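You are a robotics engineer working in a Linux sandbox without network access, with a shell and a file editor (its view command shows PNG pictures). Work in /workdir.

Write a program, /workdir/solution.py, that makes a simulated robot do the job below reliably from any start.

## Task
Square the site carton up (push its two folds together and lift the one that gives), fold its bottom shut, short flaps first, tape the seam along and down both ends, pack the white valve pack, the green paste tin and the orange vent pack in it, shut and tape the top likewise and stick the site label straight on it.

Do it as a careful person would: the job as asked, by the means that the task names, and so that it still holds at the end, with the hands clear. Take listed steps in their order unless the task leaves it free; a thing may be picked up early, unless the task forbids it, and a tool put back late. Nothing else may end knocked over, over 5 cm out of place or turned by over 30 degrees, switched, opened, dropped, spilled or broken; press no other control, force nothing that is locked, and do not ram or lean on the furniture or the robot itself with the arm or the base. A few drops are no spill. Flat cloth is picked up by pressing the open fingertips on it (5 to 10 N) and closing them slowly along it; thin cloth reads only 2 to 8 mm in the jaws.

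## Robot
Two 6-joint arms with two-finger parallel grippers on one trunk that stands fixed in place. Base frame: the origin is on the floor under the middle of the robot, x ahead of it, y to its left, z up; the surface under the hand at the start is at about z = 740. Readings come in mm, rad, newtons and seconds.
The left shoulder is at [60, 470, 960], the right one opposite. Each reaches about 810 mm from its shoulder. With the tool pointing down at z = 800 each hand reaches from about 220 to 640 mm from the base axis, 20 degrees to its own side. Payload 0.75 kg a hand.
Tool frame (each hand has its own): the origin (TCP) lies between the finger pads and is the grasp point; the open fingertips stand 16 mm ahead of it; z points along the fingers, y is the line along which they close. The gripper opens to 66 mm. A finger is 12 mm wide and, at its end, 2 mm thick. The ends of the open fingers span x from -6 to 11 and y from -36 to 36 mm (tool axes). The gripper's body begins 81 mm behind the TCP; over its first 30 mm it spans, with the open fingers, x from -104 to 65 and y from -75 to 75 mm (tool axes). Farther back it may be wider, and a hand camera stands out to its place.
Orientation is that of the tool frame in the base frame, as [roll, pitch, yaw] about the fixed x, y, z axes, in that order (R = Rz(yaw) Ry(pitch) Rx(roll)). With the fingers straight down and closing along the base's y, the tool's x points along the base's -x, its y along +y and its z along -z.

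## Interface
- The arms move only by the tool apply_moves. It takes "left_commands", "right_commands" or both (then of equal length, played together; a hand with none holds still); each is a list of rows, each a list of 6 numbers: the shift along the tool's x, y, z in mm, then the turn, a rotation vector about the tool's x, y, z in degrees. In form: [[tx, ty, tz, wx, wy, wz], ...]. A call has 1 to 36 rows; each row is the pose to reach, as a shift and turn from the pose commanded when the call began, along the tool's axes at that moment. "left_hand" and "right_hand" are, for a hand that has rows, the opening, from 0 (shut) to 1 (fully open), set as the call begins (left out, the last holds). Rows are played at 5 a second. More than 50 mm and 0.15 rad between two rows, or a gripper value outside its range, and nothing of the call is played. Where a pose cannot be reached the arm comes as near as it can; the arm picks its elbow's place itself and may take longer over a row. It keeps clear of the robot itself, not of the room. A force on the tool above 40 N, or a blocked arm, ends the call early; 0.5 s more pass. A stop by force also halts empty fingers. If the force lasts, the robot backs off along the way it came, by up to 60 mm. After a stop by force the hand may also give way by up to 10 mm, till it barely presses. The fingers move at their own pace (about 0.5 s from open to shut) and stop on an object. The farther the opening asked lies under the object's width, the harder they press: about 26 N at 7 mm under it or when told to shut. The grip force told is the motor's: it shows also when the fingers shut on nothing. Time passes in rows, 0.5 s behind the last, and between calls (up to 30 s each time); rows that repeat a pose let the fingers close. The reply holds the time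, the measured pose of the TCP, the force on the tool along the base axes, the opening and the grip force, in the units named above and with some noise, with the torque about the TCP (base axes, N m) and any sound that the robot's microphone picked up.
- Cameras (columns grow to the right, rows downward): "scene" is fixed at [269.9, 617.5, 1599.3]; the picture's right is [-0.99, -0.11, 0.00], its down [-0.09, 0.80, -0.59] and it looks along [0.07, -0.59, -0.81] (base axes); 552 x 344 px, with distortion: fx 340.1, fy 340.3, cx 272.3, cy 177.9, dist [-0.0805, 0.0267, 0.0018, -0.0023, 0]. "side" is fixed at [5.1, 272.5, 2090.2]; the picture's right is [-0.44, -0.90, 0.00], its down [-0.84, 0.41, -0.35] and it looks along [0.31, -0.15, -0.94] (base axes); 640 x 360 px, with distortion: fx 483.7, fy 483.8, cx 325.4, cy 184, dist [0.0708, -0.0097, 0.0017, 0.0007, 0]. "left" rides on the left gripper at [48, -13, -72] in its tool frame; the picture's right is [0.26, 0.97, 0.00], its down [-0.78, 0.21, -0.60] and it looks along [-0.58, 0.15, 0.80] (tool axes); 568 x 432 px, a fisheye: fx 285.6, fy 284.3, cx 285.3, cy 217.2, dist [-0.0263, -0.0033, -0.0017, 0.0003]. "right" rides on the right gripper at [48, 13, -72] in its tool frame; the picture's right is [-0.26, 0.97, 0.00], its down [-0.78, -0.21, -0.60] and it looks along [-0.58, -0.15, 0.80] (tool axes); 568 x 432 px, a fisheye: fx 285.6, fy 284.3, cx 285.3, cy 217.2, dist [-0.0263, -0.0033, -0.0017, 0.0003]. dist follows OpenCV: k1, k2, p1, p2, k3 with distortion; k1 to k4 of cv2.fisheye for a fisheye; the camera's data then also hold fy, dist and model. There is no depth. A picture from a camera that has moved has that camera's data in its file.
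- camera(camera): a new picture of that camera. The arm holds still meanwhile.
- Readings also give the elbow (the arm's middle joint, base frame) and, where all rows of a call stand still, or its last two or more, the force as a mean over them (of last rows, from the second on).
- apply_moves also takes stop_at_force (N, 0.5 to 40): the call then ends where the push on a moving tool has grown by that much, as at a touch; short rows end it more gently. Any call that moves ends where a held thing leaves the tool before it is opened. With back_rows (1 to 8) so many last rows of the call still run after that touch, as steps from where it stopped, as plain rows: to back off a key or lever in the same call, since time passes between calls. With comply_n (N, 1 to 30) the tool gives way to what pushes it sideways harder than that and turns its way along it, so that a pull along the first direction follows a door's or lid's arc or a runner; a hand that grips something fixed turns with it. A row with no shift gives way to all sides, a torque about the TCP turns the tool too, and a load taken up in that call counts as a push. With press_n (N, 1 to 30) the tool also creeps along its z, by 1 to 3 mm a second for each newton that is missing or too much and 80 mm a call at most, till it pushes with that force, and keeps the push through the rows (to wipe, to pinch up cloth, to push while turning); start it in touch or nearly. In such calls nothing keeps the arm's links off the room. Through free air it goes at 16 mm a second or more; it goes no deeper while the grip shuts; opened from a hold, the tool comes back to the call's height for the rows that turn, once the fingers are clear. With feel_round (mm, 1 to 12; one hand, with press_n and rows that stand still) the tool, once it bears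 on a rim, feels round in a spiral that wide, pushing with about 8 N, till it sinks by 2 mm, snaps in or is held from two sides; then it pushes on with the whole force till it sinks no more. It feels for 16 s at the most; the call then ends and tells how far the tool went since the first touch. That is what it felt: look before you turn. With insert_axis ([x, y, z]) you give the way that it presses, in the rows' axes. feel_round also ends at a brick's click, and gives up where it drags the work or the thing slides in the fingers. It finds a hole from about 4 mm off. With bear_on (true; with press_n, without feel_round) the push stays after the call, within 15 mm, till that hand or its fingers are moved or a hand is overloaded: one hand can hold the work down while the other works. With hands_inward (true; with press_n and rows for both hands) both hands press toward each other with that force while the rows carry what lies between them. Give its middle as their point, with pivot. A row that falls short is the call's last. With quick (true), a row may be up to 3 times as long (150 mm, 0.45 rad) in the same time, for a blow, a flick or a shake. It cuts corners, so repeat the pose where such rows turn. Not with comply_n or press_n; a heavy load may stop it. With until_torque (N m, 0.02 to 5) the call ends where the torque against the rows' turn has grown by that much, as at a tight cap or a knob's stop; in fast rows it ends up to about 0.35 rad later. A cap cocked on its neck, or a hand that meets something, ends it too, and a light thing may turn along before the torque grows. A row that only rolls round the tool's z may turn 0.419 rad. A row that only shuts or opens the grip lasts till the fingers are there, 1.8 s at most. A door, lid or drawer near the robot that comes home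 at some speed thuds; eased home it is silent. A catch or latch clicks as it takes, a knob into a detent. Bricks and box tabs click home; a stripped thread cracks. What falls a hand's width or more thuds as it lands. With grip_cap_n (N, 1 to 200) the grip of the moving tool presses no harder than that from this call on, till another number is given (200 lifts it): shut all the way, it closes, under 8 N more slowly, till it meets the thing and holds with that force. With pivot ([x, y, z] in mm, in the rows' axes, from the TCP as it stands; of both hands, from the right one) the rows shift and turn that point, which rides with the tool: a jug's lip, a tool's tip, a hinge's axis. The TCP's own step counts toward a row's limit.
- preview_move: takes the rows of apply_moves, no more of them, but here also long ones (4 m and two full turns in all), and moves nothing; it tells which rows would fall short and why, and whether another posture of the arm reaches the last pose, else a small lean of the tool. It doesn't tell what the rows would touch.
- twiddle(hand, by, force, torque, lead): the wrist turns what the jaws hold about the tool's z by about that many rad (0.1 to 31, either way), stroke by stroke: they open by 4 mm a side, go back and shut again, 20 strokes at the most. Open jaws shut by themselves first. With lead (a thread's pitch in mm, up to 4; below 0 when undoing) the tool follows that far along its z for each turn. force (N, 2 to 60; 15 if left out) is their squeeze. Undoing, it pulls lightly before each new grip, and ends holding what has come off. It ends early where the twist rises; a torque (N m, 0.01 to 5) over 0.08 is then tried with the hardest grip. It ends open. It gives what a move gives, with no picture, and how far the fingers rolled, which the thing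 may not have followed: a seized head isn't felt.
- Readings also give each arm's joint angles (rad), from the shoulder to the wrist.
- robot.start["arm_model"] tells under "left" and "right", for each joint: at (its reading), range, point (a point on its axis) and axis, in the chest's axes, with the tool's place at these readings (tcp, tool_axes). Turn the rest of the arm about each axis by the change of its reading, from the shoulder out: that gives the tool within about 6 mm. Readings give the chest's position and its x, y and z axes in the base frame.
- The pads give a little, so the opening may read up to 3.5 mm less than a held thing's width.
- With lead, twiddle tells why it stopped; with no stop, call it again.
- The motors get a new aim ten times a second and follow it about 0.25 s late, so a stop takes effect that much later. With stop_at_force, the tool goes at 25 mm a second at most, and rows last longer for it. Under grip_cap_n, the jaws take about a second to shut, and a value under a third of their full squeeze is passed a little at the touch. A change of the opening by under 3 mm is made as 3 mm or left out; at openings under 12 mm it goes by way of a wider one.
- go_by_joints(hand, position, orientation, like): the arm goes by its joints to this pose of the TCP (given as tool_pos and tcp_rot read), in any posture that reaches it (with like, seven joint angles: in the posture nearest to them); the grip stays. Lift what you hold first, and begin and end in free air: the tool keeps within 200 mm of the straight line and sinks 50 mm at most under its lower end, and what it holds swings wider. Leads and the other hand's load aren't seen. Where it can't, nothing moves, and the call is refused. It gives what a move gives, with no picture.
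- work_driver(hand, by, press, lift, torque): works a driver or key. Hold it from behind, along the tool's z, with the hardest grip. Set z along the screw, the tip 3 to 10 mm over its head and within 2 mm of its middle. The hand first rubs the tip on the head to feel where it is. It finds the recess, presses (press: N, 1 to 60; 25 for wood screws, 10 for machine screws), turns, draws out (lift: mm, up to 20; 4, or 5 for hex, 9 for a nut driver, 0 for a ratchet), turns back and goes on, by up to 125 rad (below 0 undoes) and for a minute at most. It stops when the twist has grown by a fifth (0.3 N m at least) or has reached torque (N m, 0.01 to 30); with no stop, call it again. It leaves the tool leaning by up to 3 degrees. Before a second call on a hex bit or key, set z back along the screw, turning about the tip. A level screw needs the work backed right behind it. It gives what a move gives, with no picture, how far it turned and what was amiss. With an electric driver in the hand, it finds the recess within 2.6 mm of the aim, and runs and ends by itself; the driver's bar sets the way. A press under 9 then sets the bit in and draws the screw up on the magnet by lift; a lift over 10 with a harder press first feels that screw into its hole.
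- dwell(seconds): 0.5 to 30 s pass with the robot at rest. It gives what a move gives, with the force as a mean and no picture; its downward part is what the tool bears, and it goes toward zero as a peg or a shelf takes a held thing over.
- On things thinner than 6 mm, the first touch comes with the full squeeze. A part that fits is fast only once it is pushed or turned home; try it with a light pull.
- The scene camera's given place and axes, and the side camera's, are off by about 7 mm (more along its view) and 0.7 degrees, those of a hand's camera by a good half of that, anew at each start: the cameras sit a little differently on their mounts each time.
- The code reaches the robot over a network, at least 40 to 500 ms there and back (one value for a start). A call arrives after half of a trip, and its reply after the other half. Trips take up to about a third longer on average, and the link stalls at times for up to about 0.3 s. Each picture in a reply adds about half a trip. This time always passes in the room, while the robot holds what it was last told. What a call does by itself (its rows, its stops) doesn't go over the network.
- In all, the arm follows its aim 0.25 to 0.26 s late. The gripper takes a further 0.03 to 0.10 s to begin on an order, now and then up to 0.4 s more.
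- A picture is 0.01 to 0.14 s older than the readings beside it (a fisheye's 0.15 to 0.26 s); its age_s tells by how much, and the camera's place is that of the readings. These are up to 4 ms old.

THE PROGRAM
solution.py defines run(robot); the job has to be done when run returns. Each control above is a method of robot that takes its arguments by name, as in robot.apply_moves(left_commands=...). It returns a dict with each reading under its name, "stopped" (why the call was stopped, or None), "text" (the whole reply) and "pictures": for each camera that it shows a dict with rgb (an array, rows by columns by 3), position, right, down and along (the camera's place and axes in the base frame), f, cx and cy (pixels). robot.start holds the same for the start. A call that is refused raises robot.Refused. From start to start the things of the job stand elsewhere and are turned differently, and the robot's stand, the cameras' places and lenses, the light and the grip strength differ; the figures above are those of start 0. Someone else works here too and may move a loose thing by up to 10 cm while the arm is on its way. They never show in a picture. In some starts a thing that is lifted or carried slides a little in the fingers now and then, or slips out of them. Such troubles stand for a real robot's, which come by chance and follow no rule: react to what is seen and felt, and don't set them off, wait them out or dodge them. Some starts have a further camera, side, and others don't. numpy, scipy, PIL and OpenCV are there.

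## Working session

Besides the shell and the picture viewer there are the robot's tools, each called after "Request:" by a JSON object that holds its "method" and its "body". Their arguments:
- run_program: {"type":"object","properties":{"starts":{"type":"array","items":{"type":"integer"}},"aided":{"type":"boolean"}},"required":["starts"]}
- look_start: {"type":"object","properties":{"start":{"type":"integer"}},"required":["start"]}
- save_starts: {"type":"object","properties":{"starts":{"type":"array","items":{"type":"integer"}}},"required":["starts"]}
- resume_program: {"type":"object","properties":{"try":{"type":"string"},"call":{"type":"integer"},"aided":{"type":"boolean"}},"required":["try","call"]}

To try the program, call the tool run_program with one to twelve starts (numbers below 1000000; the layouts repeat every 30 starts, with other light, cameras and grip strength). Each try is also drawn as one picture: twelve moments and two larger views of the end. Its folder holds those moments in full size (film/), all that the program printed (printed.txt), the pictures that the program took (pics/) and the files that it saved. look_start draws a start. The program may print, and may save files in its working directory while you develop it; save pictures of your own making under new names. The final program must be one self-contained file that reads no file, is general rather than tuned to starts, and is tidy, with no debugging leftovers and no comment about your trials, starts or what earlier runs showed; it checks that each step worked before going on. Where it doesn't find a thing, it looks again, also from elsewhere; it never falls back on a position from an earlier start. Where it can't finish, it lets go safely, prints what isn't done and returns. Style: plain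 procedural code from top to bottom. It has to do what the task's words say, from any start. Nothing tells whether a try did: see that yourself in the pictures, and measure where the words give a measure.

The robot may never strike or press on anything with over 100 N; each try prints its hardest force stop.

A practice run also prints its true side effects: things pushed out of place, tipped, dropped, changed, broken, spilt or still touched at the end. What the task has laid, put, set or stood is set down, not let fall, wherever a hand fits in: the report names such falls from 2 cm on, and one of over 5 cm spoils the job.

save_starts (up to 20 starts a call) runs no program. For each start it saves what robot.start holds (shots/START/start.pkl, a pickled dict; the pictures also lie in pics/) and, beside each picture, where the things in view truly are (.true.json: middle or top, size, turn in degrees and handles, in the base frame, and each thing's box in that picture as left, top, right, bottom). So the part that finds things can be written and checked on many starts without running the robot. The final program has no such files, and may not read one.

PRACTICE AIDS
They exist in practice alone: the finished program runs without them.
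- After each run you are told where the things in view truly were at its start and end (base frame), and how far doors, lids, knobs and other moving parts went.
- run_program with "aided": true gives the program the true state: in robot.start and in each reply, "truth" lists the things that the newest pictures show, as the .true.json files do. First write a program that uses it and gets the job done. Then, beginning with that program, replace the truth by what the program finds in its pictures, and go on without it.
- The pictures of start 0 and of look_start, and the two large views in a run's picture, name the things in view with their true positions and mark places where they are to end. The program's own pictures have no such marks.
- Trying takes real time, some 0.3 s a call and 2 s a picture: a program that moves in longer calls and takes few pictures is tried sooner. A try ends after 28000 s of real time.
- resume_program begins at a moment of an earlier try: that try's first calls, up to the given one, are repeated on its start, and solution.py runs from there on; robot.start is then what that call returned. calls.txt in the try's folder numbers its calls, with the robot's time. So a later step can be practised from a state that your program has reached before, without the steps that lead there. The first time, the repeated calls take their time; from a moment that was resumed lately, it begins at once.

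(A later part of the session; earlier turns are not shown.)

```bash
cd /workdir && cat src/a_core.py
```

```text
import re
from itertools import product

import numpy as np
import cv2
from scipy.optimize import least_squares
from scipy.spatial.transform import Rotation

X, Y, Z = np.eye(3)
BENCH = 740.0
L, R = "left", "right"
SIDE = {L: -1, R: 1}
TIP = np.array([3.0, 0, 16])  # the middle between the fingertips, in the tool frame
S = {}  # what the program knows: readings, calibration, the things on the bench


class Trouble(Exception):
    """A step did not work and cannot be made good."""


# ---------------------------------------------------------------- geometry

def unit(v):
    v = np.asarray(v, float)
    return v / np.linalg.norm(v)


def pose(p, rotation=None):
    T = np.eye(4)
    T[:3, 3] = p
    if rotation is not None:
        T[:3, :3] = rotation
    return T


def inv(T):
    return pose(-T[:3, :3].T @ T[:3, 3], T[:3, :3].T)


def at(T, points):
    return np.asarray(points, float) @ T[:3, :3].T + T[:3, 3]


def turn(degrees):
    return Rotation.from_rotvec(np.radians(np.asarray(degrees, float))).as_matrix()


def angles(rotation):
    return np.degrees(Rotation.from_matrix(rotation).as_rotvec())


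def rot_z(a):
    c, s = np.cos(a), np.sin(a)
    return np.array([[c, -s, 0], [s, c, 0], [0, 0, 1.0]])


def rot_y(a):
    c, s = np.cos(a), np.sin(a)
    return np.array([[c, 0, s], [0, 1.0, 0], [-s, 0, c]])


def rot_x(a):
    c, s = np.cos(a), np.sin(a)
    return np.array([[1.0, 0, 0], [0, c, -s], [0, s, c]])


def sind(a):
    return np.sin(np.radians(a))


def cosd(a):
    return np.cos(np.radians(a))


def wrap(a, period=360.0):
    return (a + period / 2) % period - period / 2


def placed(x, y, yaw, z=BENCH):
    return pose([x, y, z], rot_z(np.radians(yaw)))


def yaw_of(T):
    return np.degrees(np.arctan2(T[1, 0], T[0, 0]))


def axes(z, x=None, y=None):
    """The orientation that points along z, with its x (or y) as near to the given one as can be."""
    z = unit(z)
    if x is None:
        x = np.cross(y, z)
    x = unit(x - z * np.dot(x, z))
    return np.column_stack([x, np.cross(z, x), z])


def spun(degrees):
    return pose(np.zeros(3), turn(degrees))


def shifted(T, d):
    return pose(T[:3, 3] + d, T[:3, :3])


def turned(T, point, degrees):
    return pose(point, turn(degrees)) @ shifted(T, -np.asarray(point, float))


def tip_at(point, rotation):
    """The tool pose that has the fingertips at a point."""
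    return pose(np.asarray(point, float) - rotation @ TIP, rotation)


def gap(A, B):
    """Shift (mm) and turn (degrees) from pose A to pose B, in base axes."""
    return np.r_[B[:3, 3] - A[:3, 3], angles(B[:3, :3] @ A[:3, :3].T)]


def between(A, B, t):
    d = gap(A, B) * t
    return pose(A[:3, 3] + d[:3], turn(d[3:]) @ A[:3, :3])


# ---------------------------------------------------------------- the arms

LOW = np.array([-3.054, -1.815, 0.035, -3.054, 0.0, -3.054])
HIGH = np.array([3.054, 1.2217, 3.1067, 3.054, 2.199, 3.054])
SOFTNESS = np.radians([0.8, 0.165, 0.13, 0.8, 0.48, 0.9])  # per N m
FRICTION = np.radians([0.13, 0.66, 0.42, 0.16, 0.2, 0.17])
PARKED = np.radians([-12.0, -14.0, 98.0, 0.0, 92.0, 0.0])
SHOULDER = {hand: pose([60, -470 * s, 960]) for hand, s in SIDE.items()}


def links(hand, q):
    """Frames of the upper arm, the forearm, the wrist and the tool."""
    s = SIDE[hand]
    upper = S["shoulder"][hand] @ pose(np.zeros(3), rot_z(s * q[0]) @ rot_y(q[1]))
    fore = upper @ pose([60, 0, 300], rot_y(q[2]))
    wrist = fore @ pose([0, 0, 300], rot_z(s * q[3]) @ rot_y(q[4]))
    return upper, fore, wrist, wrist @ pose([0, 0, 200], rot_z(s * q[5]))


def forward(hand, q):
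    return links(hand, q)[3]


def inverse(hand, T):
    """Joint angles for a tool pose, with the wrist bent forward; None where the arm is too short."""
    s, T = SIDE[hand], inv(S["shoulder"][hand]) @ T
    w = T[:3, 3] - 200 * T[:3, 2]
    out, upper = np.hypot(w[0], w[1]), np.hypot(60, 300)
    c = (w @ w - upper ** 2 - 300 ** 2) / (600 * upper)
    if abs(c) > 1:
        return None
    bend, crank = np.arccos(c), np.arctan2(60, 300)
    waist = np.arctan2(w[1], w[0])
    shoulder = np.arctan2(out, w[2]) - np.arctan2(300 * np.sin(bend), upper + 300 * np.cos(bend)) - crank
    M = (rot_z(waist) @ rot_y(shoulder + bend + crank)).T @ T[:3, :3]
    return np.array([s * waist, shoulder, bend + crank, s * np.arctan2(M[1, 2], M[0, 2]),
                     np.arccos(np.clip(M[2, 2], -1, 1)), s * np.arctan2(M[2, 1], -M[2, 0])])


def to_motors(hand, q):
    """The tool pose that the robot itself reckons for some joint readings."""
    return SHOULDER[hand] @ inv(S["shoulder"][hand]) @ forward(hand, q)


def from_motors(hand, T):
    return inverse(hand, S["shoulder"][hand] @ inv(SHOULDER[hand]) @ T)


def leeway(q):
    """Degrees left to the nearest joint limit, the stretched elbow or the stretched wrist."""
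    if q is None:
        return -90.0
    return np.degrees(min((q - LOW).min(), (HIGH - q).min(), (q[2] - 0.4) / 2))


def sag(hand, q, push=np.zeros(3)):
    """How far the joints give under the arm's weight, its load and a push (N) that it exerts."""
    s = SIDE[hand]
    upper, fore, wrist, tool = links(hand, q)
    axis = np.array([s * Z, upper[:3, 1], fore[:3, 1], s * fore[:3, 2], wrist[:3, 1], s * wrist[:3, 2]])
    lever = np.zeros((6, 3))
    lever[:2] += 5.9 * upper[:3, 2] + upper[:3, 0]
    lever[:3] += 3.3 * fore[:3, 2]
    lever += 0.65 * wrist[:3, 2] - 0.1 * tool[:3, 0]
    weight, centre = S["load"][hand]
    origin = np.array([upper[:3, 3]] * 2 + [fore[:3, 3]] + [wrist[:3, 3]] * 3)
    lever += weight * (at(tool, centre) - origin) / 1000
    torque = np.cross(lever, -Z) - np.cross(at(tool, S["point"][hand]) - origin, push) / 1000
    return SOFTNESS * (torque * axis).sum(1)


def strength(hand, T, way):
    """The hardest push (N) one way at a pose, before the arm takes itself for blocked."""
    q = inverse(hand, T)
    return 0.0 if q is None else 0.112 / np.abs(sag(hand, q, way) - sag(hand, q)).max()


def read_pose(reply, hand):
    return pose(reply[hand + "_tool_pos"], Rotation.from_euler("xyz", reply[hand + "_tcp_rot"]).as_matrix())


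def joints(hand):
    """The true joint angles, from the last reading."""
    return S["read"][hand] + S["offset"][hand]


def tool(hand):
    return forward(hand, joints(hand))


def opening(hand):
    return S["reply"][hand + "_grip_width"]


def force(hand):
    return np.array(S["reply"][hand + "_force"], float)


def take_readings(reply):
    S["reply"] = {k: v for k, v in reply.items() if k != "pictures"}
    for hand in SIDE:
        told = np.array(reply[hand + "_joint angles"])[[0, 1, 3, 4, 5, 6]]
        fine = from_motors(hand, read_pose(reply, hand))
        S["read"][hand] = fine if fine is not None and np.abs(fine - told).max() < 0.02 else told


def trust_reading(hand):
    """In free air the reading shows where the motors are aimed."""
    q = S["read"][hand]
    S["command"][hand] = to_motors(hand, q - sag(hand, q) + FRICTION * S["drag"][hand])
    S["aim"][hand], S["push"][hand] = joints(hand), np.zeros(3)


def commands(hand, path, push):
    """Motor poses that bring the true tool along a path of joint angles, against sag and friction."""
    out, drag = [], S["drag"][hand]
    before = S["aim"][hand] - sag(hand, S["aim"][hand], S["push"][hand])
    for q, now in zip(path, np.linspace(S["push"][hand], push, len(path) + 1)[1:]):
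        strained = q - sag(hand, q, now)
        drag = np.clip(drag + (strained - before) / 0.002, -1, 1)
        before = strained
        out.append((to_motors(hand, strained - S["offset"][hand] + FRICTION * drag), drag, q, now))
    return out


def play(paths, grip=None, push=None, **options):
    """Play joint paths of equal length, a row a point.

    The hands named in push bear on something, with a force that changes steadily to the one given."""
    push = push or {}
    paths = {**{hand: [S["aim"][hand]] * len(next(iter(paths.values()))) for hand in push}, **paths}
    steps = {hand: commands(hand, path, push.get(hand, np.zeros(3))) for hand, path in paths.items()}
    first = {hand: S["command"][hand] for hand in paths}
    rows = {hand: [] for hand in paths}
    for k in range(len(next(iter(steps.values())))):
        hops = [gap(first[hand], steps[hand][k][0]) for hand in paths]
        parts = int(max(max(np.linalg.norm(d[:3]) / 48, np.linalg.norm(d[3:]) / 8.3) for d in hops)) + 1
        for hand in paths:
            T, *rest = steps[hand][k]
            rows[hand] += [(between(first[hand], T, (i + 1) / parts), *rest) for i in range(parts)]
            first[hand] = T
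    total = len(rows[hand])
    size = -(-total // -(-total // 36))
    for k in range(0, total, size):
        call = dict(options)
        for hand in paths:
            moves = [inv(S["command"][hand]) @ T for T, *_ in rows[hand][k:k + size]]
            call[hand + "_commands"] = [np.r_[M[:3, 3], angles(M[:3, :3])].round(3).tolist() for M in moves]
            if grip and hand in grip and k == 0:
                call[hand + "_hand"] = float(np.clip(grip[hand] / 66, 0, 1))
        reply = S["robot"].apply_moves(**call)
        take_readings(reply)
        stopped = reply["stopped"] or ""
        for hand in paths:
            S["command"][hand], S["drag"][hand], S["aim"][hand], S["push"][hand] = rows[hand][k:k + size][-1]
            if stopped or hand not in push:
                trust_reading(hand)
        if "now the measured" in stopped:
            S["command"] = {hand: read_pose(reply, hand) for hand in SIDE}
        if "held thing left" in stopped and all(S["held"][hand] is None for hand in SIDE if f"{hand} hand" in stopped):
            done = min(k + int(re.search(r"row (\d+)", stopped)[1]), total) - 1
            rest = {hand: [q for _, _, q, _ in rows[hand][done:]] if hand in paths
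                    else [S["aim"][hand]] * (total - done) for hand in SIDE}
            play(rest, push={**{h: S["push"][h] for h in SIDE if h not in paths}, **push}, **options)
            return
        if stopped:
            S["push"] = {hand: np.zeros(3) for hand in SIDE}
            raise Trouble(stopped)


def paced(paths, speed):
    """Resample joint paths of equal length to rows at a tool speed (mm/s), easing in and out."""
    cost = 0
    for hand, path in paths.items():
        tools = [forward(hand, q) for q in path]
        hops = np.array([gap(a, b) for a, b in zip(tools, tools[1:])])
        cost = np.maximum(cost, np.maximum.reduce([
            np.linalg.norm(hops[:, :3], axis=1), 5.0 * np.linalg.norm(hops[:, 3:], axis=1),
            170 * np.abs(np.diff(path, axis=0)).max(1)]))
    way = np.r_[0, np.cumsum(cost + 1e-6)]
    count = int(way[-1] / (speed / 5)) + 1
    pace = np.minimum(1.0, 0.4 * np.minimum(np.arange(1, count + 3), np.arange(count + 2, 0, -1)))
    if way[-1] < 8:
        pace = np.ones(1)
    marks = np.cumsum(pace) / pace.sum() * way[-1]
    return {hand: np.column_stack([np.interp(marks, way, column) for column in np.array(path).T])
            for hand, path in paths.items()}


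def solved(hand, poses):
    path = [inverse(hand, T) for T in poses]
    if any(leeway(q) < 0 for q in path):
        raise Trouble(f"the {hand} arm cannot reach along its way")


def follow(ways, speed=150, **options):
    """Lead the tools through lists of poses of equal length, in straight lines."""
    paths = {}
    for hand, way in ways.items():
        way = [forward(hand, S["aim"][hand])] + list(way)
        parts = max(1, 12 // (len(way) - 1))
        paths[hand] = solved(hand, way[:1] + [between(a, b, (i + 1) / parts)
                                              for a, b in zip(way, way[1:]) for i in range(parts)])
    play(paced(paths, speed), **options)


def swing(goals, speed=200, **options):
    """Go to joint angles on a straight line of the joints."""
    play(paced({hand: np.linspace(S["aim"][hand], q, 16) for hand, q in goals.items()}, speed), **options)


def settle(goals, within=1.5):
    """Take out what the soft joints have left over at poses in free air."""
    for _ in range(3):
        off = {hand: T for hand, T in goals.items() if np.linalg.norm(gap(tool(hand), T)[:3]) > within}
        if not off:
            return
        play({hand: solved(hand, [T]) for hand, T in off.items()})


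def bear(push, rows=4):
    """Change the force with which the hands push where they stand."""
    play({hand: [S["aim"][hand]] * rows for hand in push}, push=push)


def set_grip(hand, width, rows=3, **options):
    """Work the fingers while the arm stands still."""
    reply = S["robot"].apply_moves(**{hand + "_commands": [[0.0] * 6] * rows,
                                      hand + "_hand": float(np.clip(width / 66, 0, 1))}, **options)
    take_readings(reply)
    return opening(hand)


def carry(hand, balls=None, weight=0.0, centre=TIP, point=TIP):
    """Note what a hand holds, in its tool frame: its shape, its weight (N) and centre, and the point it pushes with."""
    S["held"][hand], S["load"][hand], S["point"][hand] = balls, (weight, centre), point


def begin(robot):
    S.update(robot=robot, shoulder=dict(SHOULDER), mishaps=0, doubts=[], parts=dict(THINGS), fallen=set(), packed=set())
    S.update({name: {} for name in ("read", "command", "aim", "push", "offset", "drag", "held", "load", "point",
                                    "mount", "told_mount", "white", "at", "room")})
    take_readings(robot.start)
    for hand in SIDE:
        S["offset"][hand] = S["drag"][hand] = np.zeros(6)
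        carry(hand)
        S["mount"][hand] = S["told_mount"][hand] = (
            inv(read_pose(robot.start, hand)) @ told_place(robot.start["pictures"][hand]))
        trust_reading(hand)


# ---------------------------------------------------------------- the cameras

def told_place(picture):
    u, _, v = np.linalg.svd(np.column_stack([picture["right"], picture["down"], picture["along"]]))
    return pose(picture["position"], u @ v)


def place_of(view):
    """Where the hand camera of a picture truly was."""
    hand = view["name"]
    return forward(hand, view["read"] + S["offset"][hand]) @ S["mount"][hand]


def look(hand):
    """A new picture of a hand's camera, with its true place."""
    take_readings(S["robot"].dwell(seconds=0.5))
    view = dict(S["robot"].camera(camera=hand)["pictures"][hand], name=hand)
    q = from_motors(hand, told_place(view) @ inv(S["told_mount"][hand]))
    view["read"] = q if q is not None and np.abs(q - S["read"][hand]).max() < 0.03 else S["read"][hand]
    view["place"] = place_of(view)
    view["arms"] = np.vstack([arm_balls(arm, joints(arm), laden=False) for arm in SIDE])
    return view


def project(view, points):
    """Pixels of points in the base frame."""
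    points = np.asarray(points, float)
    x, y, z = at(inv(view["place"]), points.reshape(-1, 3)).T
    k = view["dist"]
    if view["model"] == "fisheye":
        r = np.hypot(x, y) + 1e-9
        t = np.arctan2(r, z)
        t2 = np.minimum(t * t, 2.5)
        g = t * (1 + t2 * (k[0] + t2 * (k[1] + t2 * (k[2] + t2 * k[3])))) / r
        u, v = x * g, y * g
    else:
        x, y = x / np.maximum(z, 1.0), y / np.maximum(z, 1.0)
        r2 = np.minimum(x * x + y * y, 1.5)
        g = 1 + r2 * (k[0] + r2 * (k[1] + r2 * k[4]))
        u = x * g + 2 * k[2] * x * y + k[3] * (r2 + 2 * x * x)
        v = y * g + 2 * k[3] * x * y + k[2] * (r2 + 2 * y * y)
    pixels = np.stack([u * view["f"] + view["cx"], v * view["fy"] + view["cy"]], -1)
    return pixels.reshape(points.shape[:-1] + (2,))


def in_picture(view, pixels, rim=4):
    rows, columns = view["rgb"].shape[:2]
    u, v = pixels[..., 0], pixels[..., 1]
    inside = (u > rim) & (v > rim) & (u < columns - 1 - rim) & (v < rows - 1 - rim)
    if view["model"] == "fisheye":
        inside &= np.hypot(u - view["cx"], v - view["cy"]) < 0.98 * view["f"] - rim
    return inside


def grid(corner, right, down, columns, rows):
    return (np.asarray(corner, float) + np.arange(columns)[None, :, None] * np.asarray(right, float)
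            + np.arange(rows)[:, None, None] * np.asarray(down, float))


def sampled(view, points, image=None):
    """What a picture shows at an array (rows, columns, 3) of points, and which of them are in it."""
    pixels = project(view, points).astype(np.float32)
    image = view["rgb"] if image is None else image
    return cv2.remap(image, pixels[..., 0], pixels[..., 1], cv2.INTER_LINEAR), in_picture(view, pixels)


# ---------------------------------------------------------------- calibration

SURVEY = np.radians([[-26, 10, 110, 61, 65, 99], [53, 7, 100, 4, 60, 83], [34, 29, 74, 34, 82, 42],
                     [47, 46, 59, -35, 83, -120], [66, 25, 86, -48, 99, -111], [36, -32, 154, -66, 50, -48],
                     [-57, -23, 141, 54, 66, 8]])


def bench_marks(view):
    """Marks in the grain of the bench: their places on it, their looks and their rays in the camera."""
    eye = view["place"][:3, 3]
    points = grid([230, eye[1] - 450, BENCH], X, Y, 620, 900)
    flat, inside = sampled(view, points)
    inside &= np.linalg.norm(points - eye, axis=2) < 1.9 * (eye[2] - BENCH)
    grey = cv2.GaussianBlur(cv2.cvtColor(flat, cv2.COLOR_RGB2GRAY), (0, 0), 0.8)
    sift = cv2.SIFT_create(contrastThreshold=0.008, edgeThreshold=8)
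    found = sift.detect(grey, cv2.erode(inside.astype(np.uint8), np.ones((9, 9))))
    found = sorted({k.pt: k for k in found}.values(), key=lambda k: -k.response)[:1500]
    if len(found) < 12:
        return None
    for k in found:
        k.angle = 0
    found, looks = sift.compute(grey, found)
    places = points[0, 0] + np.array([[*k.pt, 0] for k in found])
    return places, looks, at(inv(view["place"]), places)


def shared_marks(a, b, reach):
    """Rays to the marks that two pictures have in common."""
    unlike = (a[1] ** 2).sum(1)[:, None] + (b[1] ** 2).sum(1) - 2 * a[1] @ b[1].T
    unlike[np.hypot(a[0][:, :1] - b[0][:, 0], a[0][:, 1:2] - b[0][:, 1]) > reach] = 1e9
    partner, best = unlike.argmin(1), np.partition(unlike, 1, axis=1)
    i = np.flatnonzero((best[:, 0] < 0.7 * best[:, 1]) & (best[:, 0] < 260 ** 2)
                       & (unlike.argmin(0)[partner] == np.arange(len(partner))))
    if len(i) < 12:
        return None
    _, fits = cv2.findHomography(a[0][i, :2], b[0][partner[i], :2], cv2.RANSAC, 1.5)
    if fits is None or fits.sum() < 12:
        return None
    i = i[fits.ravel() > 0]
    return a[2][i], b[2][partner[i]]


def calibrate(views):
    """Find the errors of joints, hand cameras and shoulders that make all pictures of the bench agree."""
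    spread = np.tile([1, 0.7, 0.5, 2, 1.5, 2.5, 4, 4, 4, 0.35, 0.35, 0.35, 2, 2.5, 2, 0.3, 0.5, 0.01], 2)

    def adopt(errors):
        for hand, e in zip(SIDE, errors.reshape(2, -1)):
            S["offset"][hand] = np.radians(e[:6])
            S["mount"][hand] = shifted(spun(e[9:12]) @ S["told_mount"][hand], e[6:9])
            S["shoulder"][hand] = SHOULDER[hand] @ pose(e[12:15], turn(e[15:]))
        for view in views:
            view["place"] = place_of(view)

    def mismatch(errors):
        adopt(errors)
        places = np.array([view["place"] for view in views])
        hits, ranges = [], 0
        for index, ray in ((first, rays_a), (second, rays_b)):
            way = np.einsum("nij,nj->ni", places[index, :3, :3], ray)
            way *= ((BENCH - places[index, 2, 3]) / way[:, 2])[:, None]
            hits.append(places[index, :2, 3] + way[:, :2])
            ranges = ranges + np.linalg.norm(way, axis=1)
        return (hits[0] - hits[1]) * (600 / ranges)[:, None]

    errors = np.zeros(36)
    for reach, scales in ((110, (30, 10, 4, 2, 1)), (6, (1, 0.7, 0.7))):
        marks = [bench_marks(view) for view in views]
        pairs = [(i, j, shared_marks(marks[i], marks[j], reach))
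                 for i in range(len(views)) for j in range(i) if marks[i] and marks[j]]
        pairs = [p for p in pairs if p[2]]
        if sum(views[i]["name"] != views[j]["name"] for i, j, _ in pairs) < 2 or len(pairs) < len(views):
            return False
        first, second = (np.concatenate([[p[k]] * len(p[2][0]) for p in pairs]) for k in (0, 1))
        rays_a, rays_b = (np.vstack([p[2][k] for p in pairs]) for k in (0, 1))
        share = np.concatenate([[min(1.0, 30 / len(p[2][0]))] * len(p[2][0]) for p in pairs])
        for scale in scales:
            for _ in range(2):
                miss = mismatch(errors)
                weight = np.repeat(share / (scale ** 2 + (miss ** 2).sum(1)), 2)
                slope = np.column_stack([(mismatch(errors + d) - miss).ravel() * 1e3 for d in np.eye(36) / 1e3])
                errors = errors - np.linalg.solve(slope.T @ (slope * weight[:, None]) + np.diag(spread ** -2.0),
                                                  slope.T @ (miss.ravel() * weight) + errors / spread ** 2)
        left_over = np.median(np.linalg.norm(mismatch(errors), axis=1))
    for hand in SIDE:
        S["aim"][hand] = joints(hand)
    return left_over < 1.5


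def survey():
    """Look the bench over with both hand cameras and calibrate the arms on what they saw."""
    views = []
    swing({hand: PARKED for hand in SIDE})
    for extra in (0.0, 0.12):
        for hand in SIDE:
            for q in SURVEY:
                swing({hand: q - [extra, 0, extra / 2, 0, 0, 2 * extra]})
                views.append(look(hand))
            swing({hand: PARKED})
        if calibrate(views):
            return views
    raise Trouble("the arms could not be calibrated on the bench")
```

```bash
cd /workdir && cat src/l_pack.py
```

```text
# ---------------------------------------------------------------- packing

def plan_taking(name, T):
    return choose(lambda heading: rate_grip(R, name, T, packing_grip(name, heading)), product(headings(name)))


def seen_inside(name):
    """Whether a look into the open carton from above shows a good in it."""
    K = S["carton"]["K"]
    views = first_sight(R, (aimed(R, at(K, [0, 15, -HEIGHT / 2]), away * turn(heading * Z) @ turn(slope * Y) @ X, roll)
                            for away, slope, heading, roll in product((300, 340), (84, 76), (35, 10, 60), (0, 30, -30))))
    score = spot(THINGS[name][:1], views, K[:3, 3], np.full(2, 130), list(yaw_of(K) + np.arange(-90, 90, 15)),
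                 lambda points: (np.abs(at(inv(K), points)[..., :2]) < [95, 60]).all(2))[0][0]
    return score > 0.17


def pack(name):
    """Bring a good within the right hand's reach, and set it on the carton's floor."""
    def handy(T):
        return plan_taking(name, T)[0] > 14

    if name in S["packed"]:
        return
    S["work"] = plan_packing(MOVABLE)
    place_carton(lambda K: 99 if np.hypot(*(K - S["work"])[:2, 3]) < 15 and abs(yaw_of(K) - yaw_of(S["work"])) < 6 else 0)
    for _ in range(5):
        rating, (heading,) = plan_taking(name, see(name))
        if rating > 6:
            break
        if not (move_good(name, handy) or shove_good(name) or move_good(name, handy, -6)):
            raise Trouble(f"the {name} cannot be brought within reach")
    take_good(R, name, packing_grip(name, heading))
    box = S["carton"]
    inward, outward = stowing(box["K"], name, 38 * (sind(box["upper"][NEAR]) - sind(box["upper"][FAR])))
    travel(R, inward[0], then=inward, speed=150)
    settle({R: inward[0]})
    check_hold()
    follow({R: inward[1:3]}, 60)
    settle({R: inward[2]})
    follow({R: inward[3:4]}, 40)
    follow({R: inward[4:]}, 25, push={R: -1.5 * Z})
    check_hold()
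    release()
    del S["room"][name]
    S["packed"].add(name)
    follow({R: outward}, 60)
    if not seen_inside(name):
        S["doubts"].append(f"the {name} was let go in the carton but not seen there")


# ---------------------------------------------------------------- the label

def check_label():
    """Measure how the label lies on the carton's top."""
    views = [view for hand in SIDE for view in peer(hand, at(S["carton"]["K"], HEIGHT / 2 * Z), 320)]
    K = note_carton(fit_carton(S["carton"], views)[0])["K"]
    place, share, _ = fit(lambda p: [part(K @ placed(*p, HEIGHT / 2), (114, 76, 1), "white")], [0, 32, 0], [20, 20, 10], views, CARTON, 20)
    print(f"Label: {place[2]:.1f} degrees askew")
    if share < 0.4 or abs(place[2]) > 6:
        S["doubts"].append("the label was not seen to lie straight on the carton")


def stick_label():
    """Peel the label off the feeder, lay it on the carton's top beside the seam and dab it down."""
    K = place_carton(lambda K: plan_label(K)[0])["K"]
    see("feeder", (L,))
    (skew,) = plan_label(K)[1]
    travel(L, peeling(skew)[0], grip={L: 24})
    settle({L: peeling(skew)[0]}, 1)
    follow({L: peeling(skew)[1:2]}, 30)
    settle({L: peeling(skew)[1]}, 1)
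    set_grip(L, 0, 4, grip_cap_n=200)
    follow({L: peeling(skew)[2:]}, 30)
    if stains([look(L)], at(S["at"]["feeder"], grid([-20, -30, 75], 5 * X, 5 * Y, 15, 13)), "white").mean() > 0.6:
        raise Trouble("the label has stayed on the feeder")
    carry(L, lattice([0, 15, 25], [-35, 0, 35], [30, 70, 110], 10))
    travel(L, laying(K, -28, 80, skew), speed=130)
    settle({L: laying(K, -28, 80, skew)})
    follow({L: [laying(K, x, height, skew) for x, height in ((-28, 50), (-36, 35), (-42, 18), (-44, 6))]}, 25)
    carry(L)

    def dab(x, y, rise=0.0):
        return K @ tip_at([x, 34 + y, HEIGHT / 2 + 1 + rise], axes([0, 0.2, -1], x=-Y))

    press_down(R, dab(25, 0), 6, 0)
    set_grip(L, 7)
    follow({L: [laying(K, -74, 6, skew)]}, 20)
    follow({L: [laying(K, -104, 30, skew)]}, 40)
    travel(L, PARKED, grip={L: 66})
    for x, y in ((0, 0), (-38, 0), (-42, 24), (0, 26), (42, 24), (42, -24), (0, -26), (-42, -24)):
        ease_off(R, 14)
        follow({R: [dab(x, y, 14)]}, 80)
        follow({R: [dab(x, y)]}, 40, push={R: 0 * Z})
        bear({R: -8 * Z})
    ease_off(R, 60)
    check_label()
```

```bash
cd /workdir && cat src/i_goods.py
```

```text
# ---------------------------------------------------------------- handling the goods and the gun

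BENCH_LENGTH = 1300.0


def on_bench(balls, inset):
    x, y = balls[:, 0], balls[:, 1]
    return x.min() > S["edge"] + inset and S["left edge"] - BENCH_LENGTH + inset < y.min() and y.max() < S["left edge"] - inset


def good_balls(name, T):
    return outline(shape(name, T)[:1], 20)


def spread_for(name):
    return min(66, size_of(name)[1] + 17)


def rate_grip(hand, name, T, grip):
    """How well a hand takes a good that stands at T."""
    return margin(hand, [backed(T @ grip, 60), T @ grip, shifted(T @ grip, 30 * Z)], ("bench", name), spread_for(name))


def grips_for(name, T, tightest=3):
    """The hands and grips that can take a good at T; awkward ones only if no plain one has room."""
    slide, rated = {"valve pack": 22, "paste tin": 6, "vent pack": 9}[name], []
    for depth, roll, along in product((15, 11), (0, 10, -10), (0, slide, -slide)):
        for lean, hand, heading in product((0, 24, 12, 36, 48), (L, R), headings(name)):
            grip = good_grip(name, heading, lean, along, roll, depth)
            rated.append((rate_grip(hand, name, T, grip) - abs(roll) / 3 + (depth - 15) / 2, hand, grip))
        if sum(rating > 12 for rating, hand, _ in rated if hand == L) > 3:
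            break
    least = max(min(12, max(rating for rating, hand, _ in rated if hand == L) - 4), tightest)
    return sum(([(hand, grip) for rating, h, grip in rated if h == hand and rating > least][:12] for hand in SIDE), [])


def take_good(hand, name, grip):
    """Pick a good up, where it has just been seen. Returns the tool's pose in its frame."""
    travel(hand, backed(S["at"][name] @ grip, 60), grip={hand: spread_for(name)})
    if not still_there(name, hand):
        raise Trouble(f"the {name} is no longer where it was")
    T = S["at"][name] @ grip
    follow({hand: [backed(T, 25), T]}, 50)
    settle({hand: T})
    if np.abs(set_grip(hand, 0, 8, grip_cap_n=10) + 1 - np.array(size_of(name)[1:])).min() > 5:
        raise Trouble(f"the {name} was not caught squarely")
    taken = inv(S["at"][name]) @ tool(hand)
    taken = taken @ pose((inv(taken) @ grip)[1, 3] * Y)
    del S["room"][name]
    carry(hand, good_balls(name, inv(taken)), 1.0)
    S["in hand"] = (hand, name, taken)
    follow({hand: [shifted(T, 30 * Z)]}, 50)
    return taken


def check_hold():
    hand, name, _ = S["in hand"]
    if opening(hand) < 12:
        raise Trouble(f"the {name} has slipped out of the fingers")


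def release():
    """Open the hand that holds a thing, which is then where the hand has brought it."""
    hand, name, taken = S.pop("in hand")
    T = tool(hand) @ inv(taken)
    set_grip(hand, 54 if name == "tape gun" else spread_for(name), grip_cap_n=200)
    carry(hand)
    note(name, placed(*T[:2, 3], yaw_of(T)))


def set_down(place):
    """Lower the thing in the hand onto the bench, and lift the hand off."""
    hand, _, taken = S["in hand"]
    T = place @ taken
    check_hold()
    follow({hand: [shifted(T, 8 * Z)]}, 50)
    if (tool(hand) - T)[2, 3] < 14:
        follow({hand: [shifted(T, -1 * Z)]}, 20, push={hand: -1.5 * Z})
    release()
    follow({hand: [shifted(T, 65 * Z)]}, 70)
    set_grip(hand, 66, 1)


def move_good(name, suits, tightest=3):
    """Take a good to the nearest free place that suits. False if no hand can do so at present."""
    T, things = S["at"][name], room(("bench", "stand", name))
    grips = grips_for(name, T, tightest)
    spots = sorted(product(np.arange(S["edge"] + 40, 620, 20), range(-120, 560, 20)), key=lambda p: np.hypot(*(p - T[:2, 3])))
    for (x, y), spin in product(spots, (0, 25, -25, 50, -50, 75, -75, 100, -100, 125, -125)) if grips else ():
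        place = placed(x, y, yaw_of(T) + spin)
        balls = good_balls(name, place)
        if on_bench(balls, 10) and distance(balls, things) > 30 and suits(place):
            rating, (hand, grip) = choose(lambda hand, grip: rate_grip(hand, name, place, grip), grips, 10)
            if rating >= 10:
                travel(hand, shifted(place @ take_good(hand, name, grip), 30 * Z), speed=130)
                set_down(place)
                return True
    return False


def plan_shove(name, point, way, by):
    """A hand and its poses to push a thing some mm along a way with shut fingers, from a point on its side on."""
    def poses(heading, lean, spin):
        start = tip_at(point - 24 * way, turn(heading * Z) @ axes([sind(lean), 0, -cosd(lean)], x=-X) @ turn(spin * Z))
        return [backed(start, 70), start, shifted(start, (by + 18) * way), shifted(start, by * way)]

    def rate(hand, *option):
        return worst((lambda: margin(hand, poses(*option)[:2], ("bench",), 0),
                      lambda: margin(hand, poses(*option)[1:], ("bench", name), 0)))

    rating, (hand, *option) = choose(rate, product(SIDE, range(-90, 91, 30), (20, 35, 48), (0, 90, -90)), 7)
    return rating, hand, poses(*option)


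def shove(name, hand, poses):
    travel(hand, poses[0], then=poses, grip={hand: 0})
    settle({hand: poses[0]})
    follow({hand: poses[1:]}, 30)
    note(name, shifted(S["at"][name], (poses[-1] - poses[1])[:3, 3]))
    withdraw(hand, 70, 40)
    set_grip(hand, 66, 1)


def shove_good(name):
    """Push a good that stands too tight to be gripped out into the open. False if that cannot be done."""
    T, things = S["at"][name], room(("bench", "stand", name))
    keep = min(4, distance(good_balls(name, T), things) - 3)
    for by, side in product((30, 55, 80, 110), range(0, 360, 30 if is_round(name) else 90)):
        way = T[:3, :3] @ turn(side * Z) @ X
        places = [shifted(T, d * way) for d in np.linspace(0, by, 7)]
        swept = np.vstack([good_balls(name, place) for place in places])
        if on_bench(swept, 0) and distance(swept, things) > keep:
            rating, *plan = plan_shove(name, T[:3, 3] - size_of(name)[side // 90 % 2] / 2 * way + 12 * Z, way, by)
            if rating > 2 and any(rate_grip(hand, name, places[-1], grip) > 10 for hand, grip in grips_for(name, places[-1])):
                shove(name, *plan)
                return True
    return False


def make_room(zones):
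    """Move the goods and the gun out of some blocks. Returns the goods that have to stay in them."""
    def clear(name, T, by):
        return distance(good_balls(name, T), zones) > by

    for _ in range(9):
        blocking = [name for name in GOODS if not clear(name, S["at"][name], 0)]
        for name in blocking:
            see(name)
            if clear(name, S["at"][name], 0) or move_good(name, lambda T: clear(name, T, 15)):
                break
        else:
            if not any(shove_good(name) for name in blocking if not grips_for(name, S["at"][name])):
                break
    G = S["at"]["tape gun"]
    if distance(moved(G, GUN_BALLS), zones) < 0 or rate_gun(G, GUN_GRIP) < 10:
        take_gun()
        places = product(np.arange(S["edge"] + 130, 600, 25), range(-720, -440, 25), (15, 25, 5))
        places = sorted(places, key=lambda p: np.hypot(*(p[:2] - G[:2, 3])) + abs(p[2] - 15))
        lay_gun([placed(*p) for p in places], lambda T: min(distance(moved(T, GUN_BALLS), zones) + 5, rate_gun(T, GUN_GRIP)))
    return set(blocking)


def rate_gun(G, grip):
    return margin(R, [shifted(G @ grip, rise * Z) for rise in (0, 70)], ("bench", "tape gun"), 54)


def askew(skew):
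    G = S["at"]["tape gun"]
    return turned(G, at(G, GUN_GRIP[:3, 3]), skew * Z)


def plan_gun():
    return choose(lambda slant, skew: rate_gun(askew(skew), gun_grip(slant)), product((45, 39, 33), (0, 5, -5, 9, -9)), 8)


def by_the_tail(G, sense, lean, stride, unlean):
    """The hand's way from the end of the lying gun's handle up to where the gun hangs, a stride nearer to its nose."""
    foot = placed(*at(G, [-115, -18, 29])[:2], yaw_of(G))
    arc = [(share * stride, z, lean) for share, z in ((0, 23), (0, 110), (0, 193), (0.37, 240), (0.82, 272), (1, 325))]
    return [foot @ pose([x, 0, z], axes([sind(a), 0, -cosd(a)], y=sense * np.sign(G[2, 2]) * Y))
            for x, z, a in arc + [(stride, 325, lean - unlean)]]


def dangling(A, B, laps):
    """The hand's way between two poses with the gun hanging from it: the line of its jaws stays level."""
    spin = wrap(yaw_of(B @ spun(90 * Z)) - yaw_of(A @ spun(90 * Z))) + 360 * laps
    poses = [between(A, turned(B, B[:3, 3], -spin * Z), t) for t in np.linspace(0, 1, 9)]
    return [turned(T, T[:3, 3], spin * k / 8 * Z) for k, T in enumerate(poses)]


def plan_trailing(G):
    """A hand and its ways to lift the gun by the tail, carry it and trail it down, if possible where it can be taken."""
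    things, skip = room(("bench", "stand", "tape gun")), ("bench", "tape gun")

    def ways(hand, T, sense, strides, unlean):
        options = [by_the_tail(T, sense, *manner, unlean) for manner in product((0, 15, -15, 30, -30, 42, -42), strides)]
        return [way for way in options if margin(hand, way, skip, 54) > 3][:4]

    ups = {(hand, sense): ways(hand, G, sense, (150, 60, 220), 0) for hand, sense in product((R, L), (1, -1))}
    spots = sorted(product(np.arange(S["edge"] + 130, 620, 50), range(-660, -330, 60)),
                   key=lambda p: np.hypot(*(p - S["gun rest"][:2, 3])))
    handy = [T for T in around(S["gun rest"])[:12:2] + [placed(*p, yaw) for yaw in (15, 45, 70) for p in spots]
             if rate_gun(T, GUN_GRIP) > 12]
    halfway = [placed(*p, yaw_of(G) + spin) for spin in (90, -90, 180) for p in spots]
    for place, (hand, sense) in product(handy + halfway + [placed(x, -60, 15) for x in (560, 480)], ups):
        if ups[hand, sense] and on_bench(moved(place, GUN_BALLS[7:]), 10) and distance(moved(place, GUN_BALLS), things) > 15:
            for down, up, laps in product(ways(hand, place, sense, (150,), 25), ups[hand, sense], (0, 1, -1)):
                across = dangling(up[-1], down[-1], laps)
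                hanging = np.vstack([moved(pose(T[:3, 3]), lattice([0], [0], [-130, -240], 65)) for T in across])
                if margin(hand, across, skip, 54) > 3 and distance(hanging, things) > 0:
                    return hand, up, across, down[::-1], place
    return None


def trail_gun(hand, up, across, down, place):
    """Lift a gun that lies badly by the end of its handle, so that it swings down, and trail it onto its proper face."""
    travel(hand, shifted(up[0], 70 * Z), then=up + down, grip={hand: 54})
    follow({hand: up[:1]}, 50)
    settle({hand: up[0]})
    if abs(set_grip(hand, 0, 8, grip_cap_n=10) - 22) > 4:
        raise Trouble("the tape gun's handle was missed")
    carry(hand, np.zeros((0, 4)), 4.0)
    follow({hand: up[1:]}, 60)
    follow({hand: across[1:]}, 80)
    set_grip(hand, 0, 8, grip_cap_n=200)  # held firmly, the gun leans with the hand, and does not come down on end
    follow({hand: down[1:]}, 50)
    set_grip(hand, 54, grip_cap_n=200)
    carry(hand)
    note("tape gun", place)
    withdraw(hand, 0, 70)


def draw_gun(G):
    """Press on the top of the gun's roll and draw it into the open; a gun that stands on edge is tipped over by that."""
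    lies, things = abs(G[2, 2]) > 0.5, room(("bench", "stand", "tape gun", "leaflet"))
    top = at(G, [34, 8, 29]) + (25 if lies else 55) * Z
    inward = unit(([S["edge"] + 180, -480, 0] - top) * [1, 1, 0])
    if lies:
        pulls = [by * turn(aside * Z) @ inward for by in (140, 90, 50) for aside in (0, 30, -30, 60, -60)]
    else:
        pulls = sorted((75 * G[:3, 2], -75 * G[:3, 2]), key=lambda pull: -pull @ inward)

    def poses(pull, hand, tilt):
        way = unit((top - SHOULDER[hand][:3, 3]) * [1, 1, 0])
        T = tip_at(top + 8 * unit(pull) + 5 * sind(tilt) * Z, axes(way * sind(tilt) - Z * cosd(tilt), x=-way))
        return [shifted(T, 40 * Z), T, shifted(T, pull / 2), shifted(T, pull)]

    def rate(pull, hand, tilt):
        balls = moved(shifted(G, pull), GUN_BALLS)
        return worst((lambda: distance(balls, things) if on_bench(balls[7:], 0) else -99,
                      lambda: margin(hand, poses(pull, hand, tilt), ("bench", "tape gun"), 24)))

    rating, (pull, hand, tilt) = choose(rate, product(pulls, (R, L), (20, 35, 48)), 10)
    if rating < 0:
        raise Trouble("the tape gun lies where it cannot be taken")
    above, on, *drawn = poses(pull, hand, tilt)
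    travel(hand, above, then=drawn, grip={hand: 24})
    follow({hand: [on]}, 40, push={hand: 0 * Z})
    bear({hand: -8 * Z})
    follow({hand: drawn[:1]}, 40, push={hand: -8 * Z})
    follow({hand: drawn[1:]}, 40, push={hand: -8 * Z})
    ease_off(hand, 50)


def recover_gun():
    """Find the gun where it has fallen, and lay it so that it is out of the way and can be taken as before."""
    for needed in (8, 8, 8, 4, 0, 0, -4):
        G = search("tape gun")
        if G[2, 2] > 0.5 and plan_gun()[0] >= needed:
            S["fallen"].remove("tape gun")
            if np.hypot(*(G - S["gun rest"])[:2, 3]) > 60:
                take_gun()
                lay_gun(around(S["gun rest"]))
            return
        plan = abs(G[2, 2]) > 0.5 and plan_trailing(G)
        if plan:
            trail_gun(*plan)
        else:
            draw_gun(G)
    raise Trouble("the tape gun could not be laid right")


def take_gun():
    """Pick the gun up by its handle; where the wrist needs it, the hand comes askew and the jaws turn the gun."""
    upturned = see("tape gun", (R,))[2, 2] < 0.5
    rating, (slant, skew) = plan_gun()
    if upturned or rating < -8:
        S["fallen"].add("tape gun")
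        raise Trouble("the tape gun cannot be gripped as it lies")
    travel(R, shifted(askew(skew) @ gun_grip(slant), 70 * Z), grip={R: 54})
    if not still_there("tape gun", R):
        raise Trouble("the tape gun is no longer where it was")
    T = askew(skew) @ gun_grip(slant)
    follow({R: [shifted(T, 35 * Z), T]}, 50)
    settle({R: T}, 1)
    if abs(set_grip(R, 0, 5, grip_cap_n=200) - 22) > 4:
        raise Trouble("the tape gun's handle was missed")
    del S["room"]["tape gun"]
    S["gun slant"], views = slant, [look(R)]
    S["gun parallax"] = fit(lambda p: shape("tape gun", tool(R) @ pose(p) @ inv(gun_grip(slant))), [0, 0, 0], [5, 5, 5], views, (), 20, 8)[0]
    hold_gun(gun_grip(51))
    follow({R: [shifted(T, 70 * Z)]}, 40)


def hold_gun(taken):
    S["in hand"] = (R, "tape gun", taken)
    carry(R, moved(inv(taken), GUN_BALLS), 4.0, at(inv(taken), [15, -5, 29]), at(inv(taken), ROLLER))


def see_held_gun():
    """Find how the gun lies in the jaws, which it turns in under its own weight. False if it has slid too far to work with."""
    check_hold()
    taken, views = S["in hand"][2], [look(R)]

    def varied(p):
        return shifted(turned(taken, taken[:3, 3], p[3:]), p[:3])

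    def best(guesses, spread):
        tries = [fit(lambda p: shape("tape gun", tool(R) @ pose(S["gun parallax"]) @ inv(varied(p))),
                     [along, 0, out, 0, droop, 0], spread, views, (), 20, 8) for along, out, droop in guesses]
        return max(tries, key=lambda t: t[1] - 0.002 * np.linalg.norm(t[0]))[:2]

    near = best(((0, 0, 0), (0, 0, 8), (0, 0, -8), (-12, 0, -8), (12, 0, 0)), [4, 0.5, 1.5, 1.5, 6, 0.7])
    far = best(product((-24, -8, 8), (0, 14), (-25, -10, 5, 20)), [8, 0.5, 6, 1.5, 8, 0.7])
    numbers, share = far if far[1] > max(near[1] + 0.12, 0.48) else near
    if share > 0.4:
        hold_gun(varied(numbers))
    off = gap(gun_grip(51), S["in hand"][2])
    return abs(off[2]) < 8 and abs(off[4]) < 14


def rate_rest(T):
    """How well the gun can lie at a place and be taken from there."""
    balls = moved(T, GUN_BALLS)
    return worst((lambda: 99 if on_bench(balls[7:], 25) and on_bench(balls, -25) else -99,
                  lambda: distance(balls, room(("bench", "stand", "tape gun"))), lambda: rate_gun(T, gun_grip(S["gun slant"]))))


def lay_gun(places, suits=lambda T: 99):
    """Lay the gun down at the first of some places that has room and suits."""
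    _, (place,) = choose(lambda T: worst((lambda: rate_rest(T), lambda: suits(T))), [(T,) for T in places], 18)
    travel(R, shifted(place @ gun_grip(S["gun slant"]), 70 * Z), speed=120)
    see_held_gun()
    S["gun rest"] = place
    S["in hand"] = (R, "tape gun", pose(S["in hand"][2][:3, 3], gun_grip(S["gun slant"])[:3, :3]))
    set_down(place)


def around(T):
    """Places close to one, the closest first."""
    options = sorted(product((0, 14, -14, 24), (0, -14, 14), (0, 6, -6, 12, -12)), key=lambda d: np.hypot(*d[:2]) + 2 * abs(d[2]))
    return [placed(T[0, 3] + dx, T[1, 3] + dy, yaw_of(T) + spin) for dx, dy, spin in options]
```

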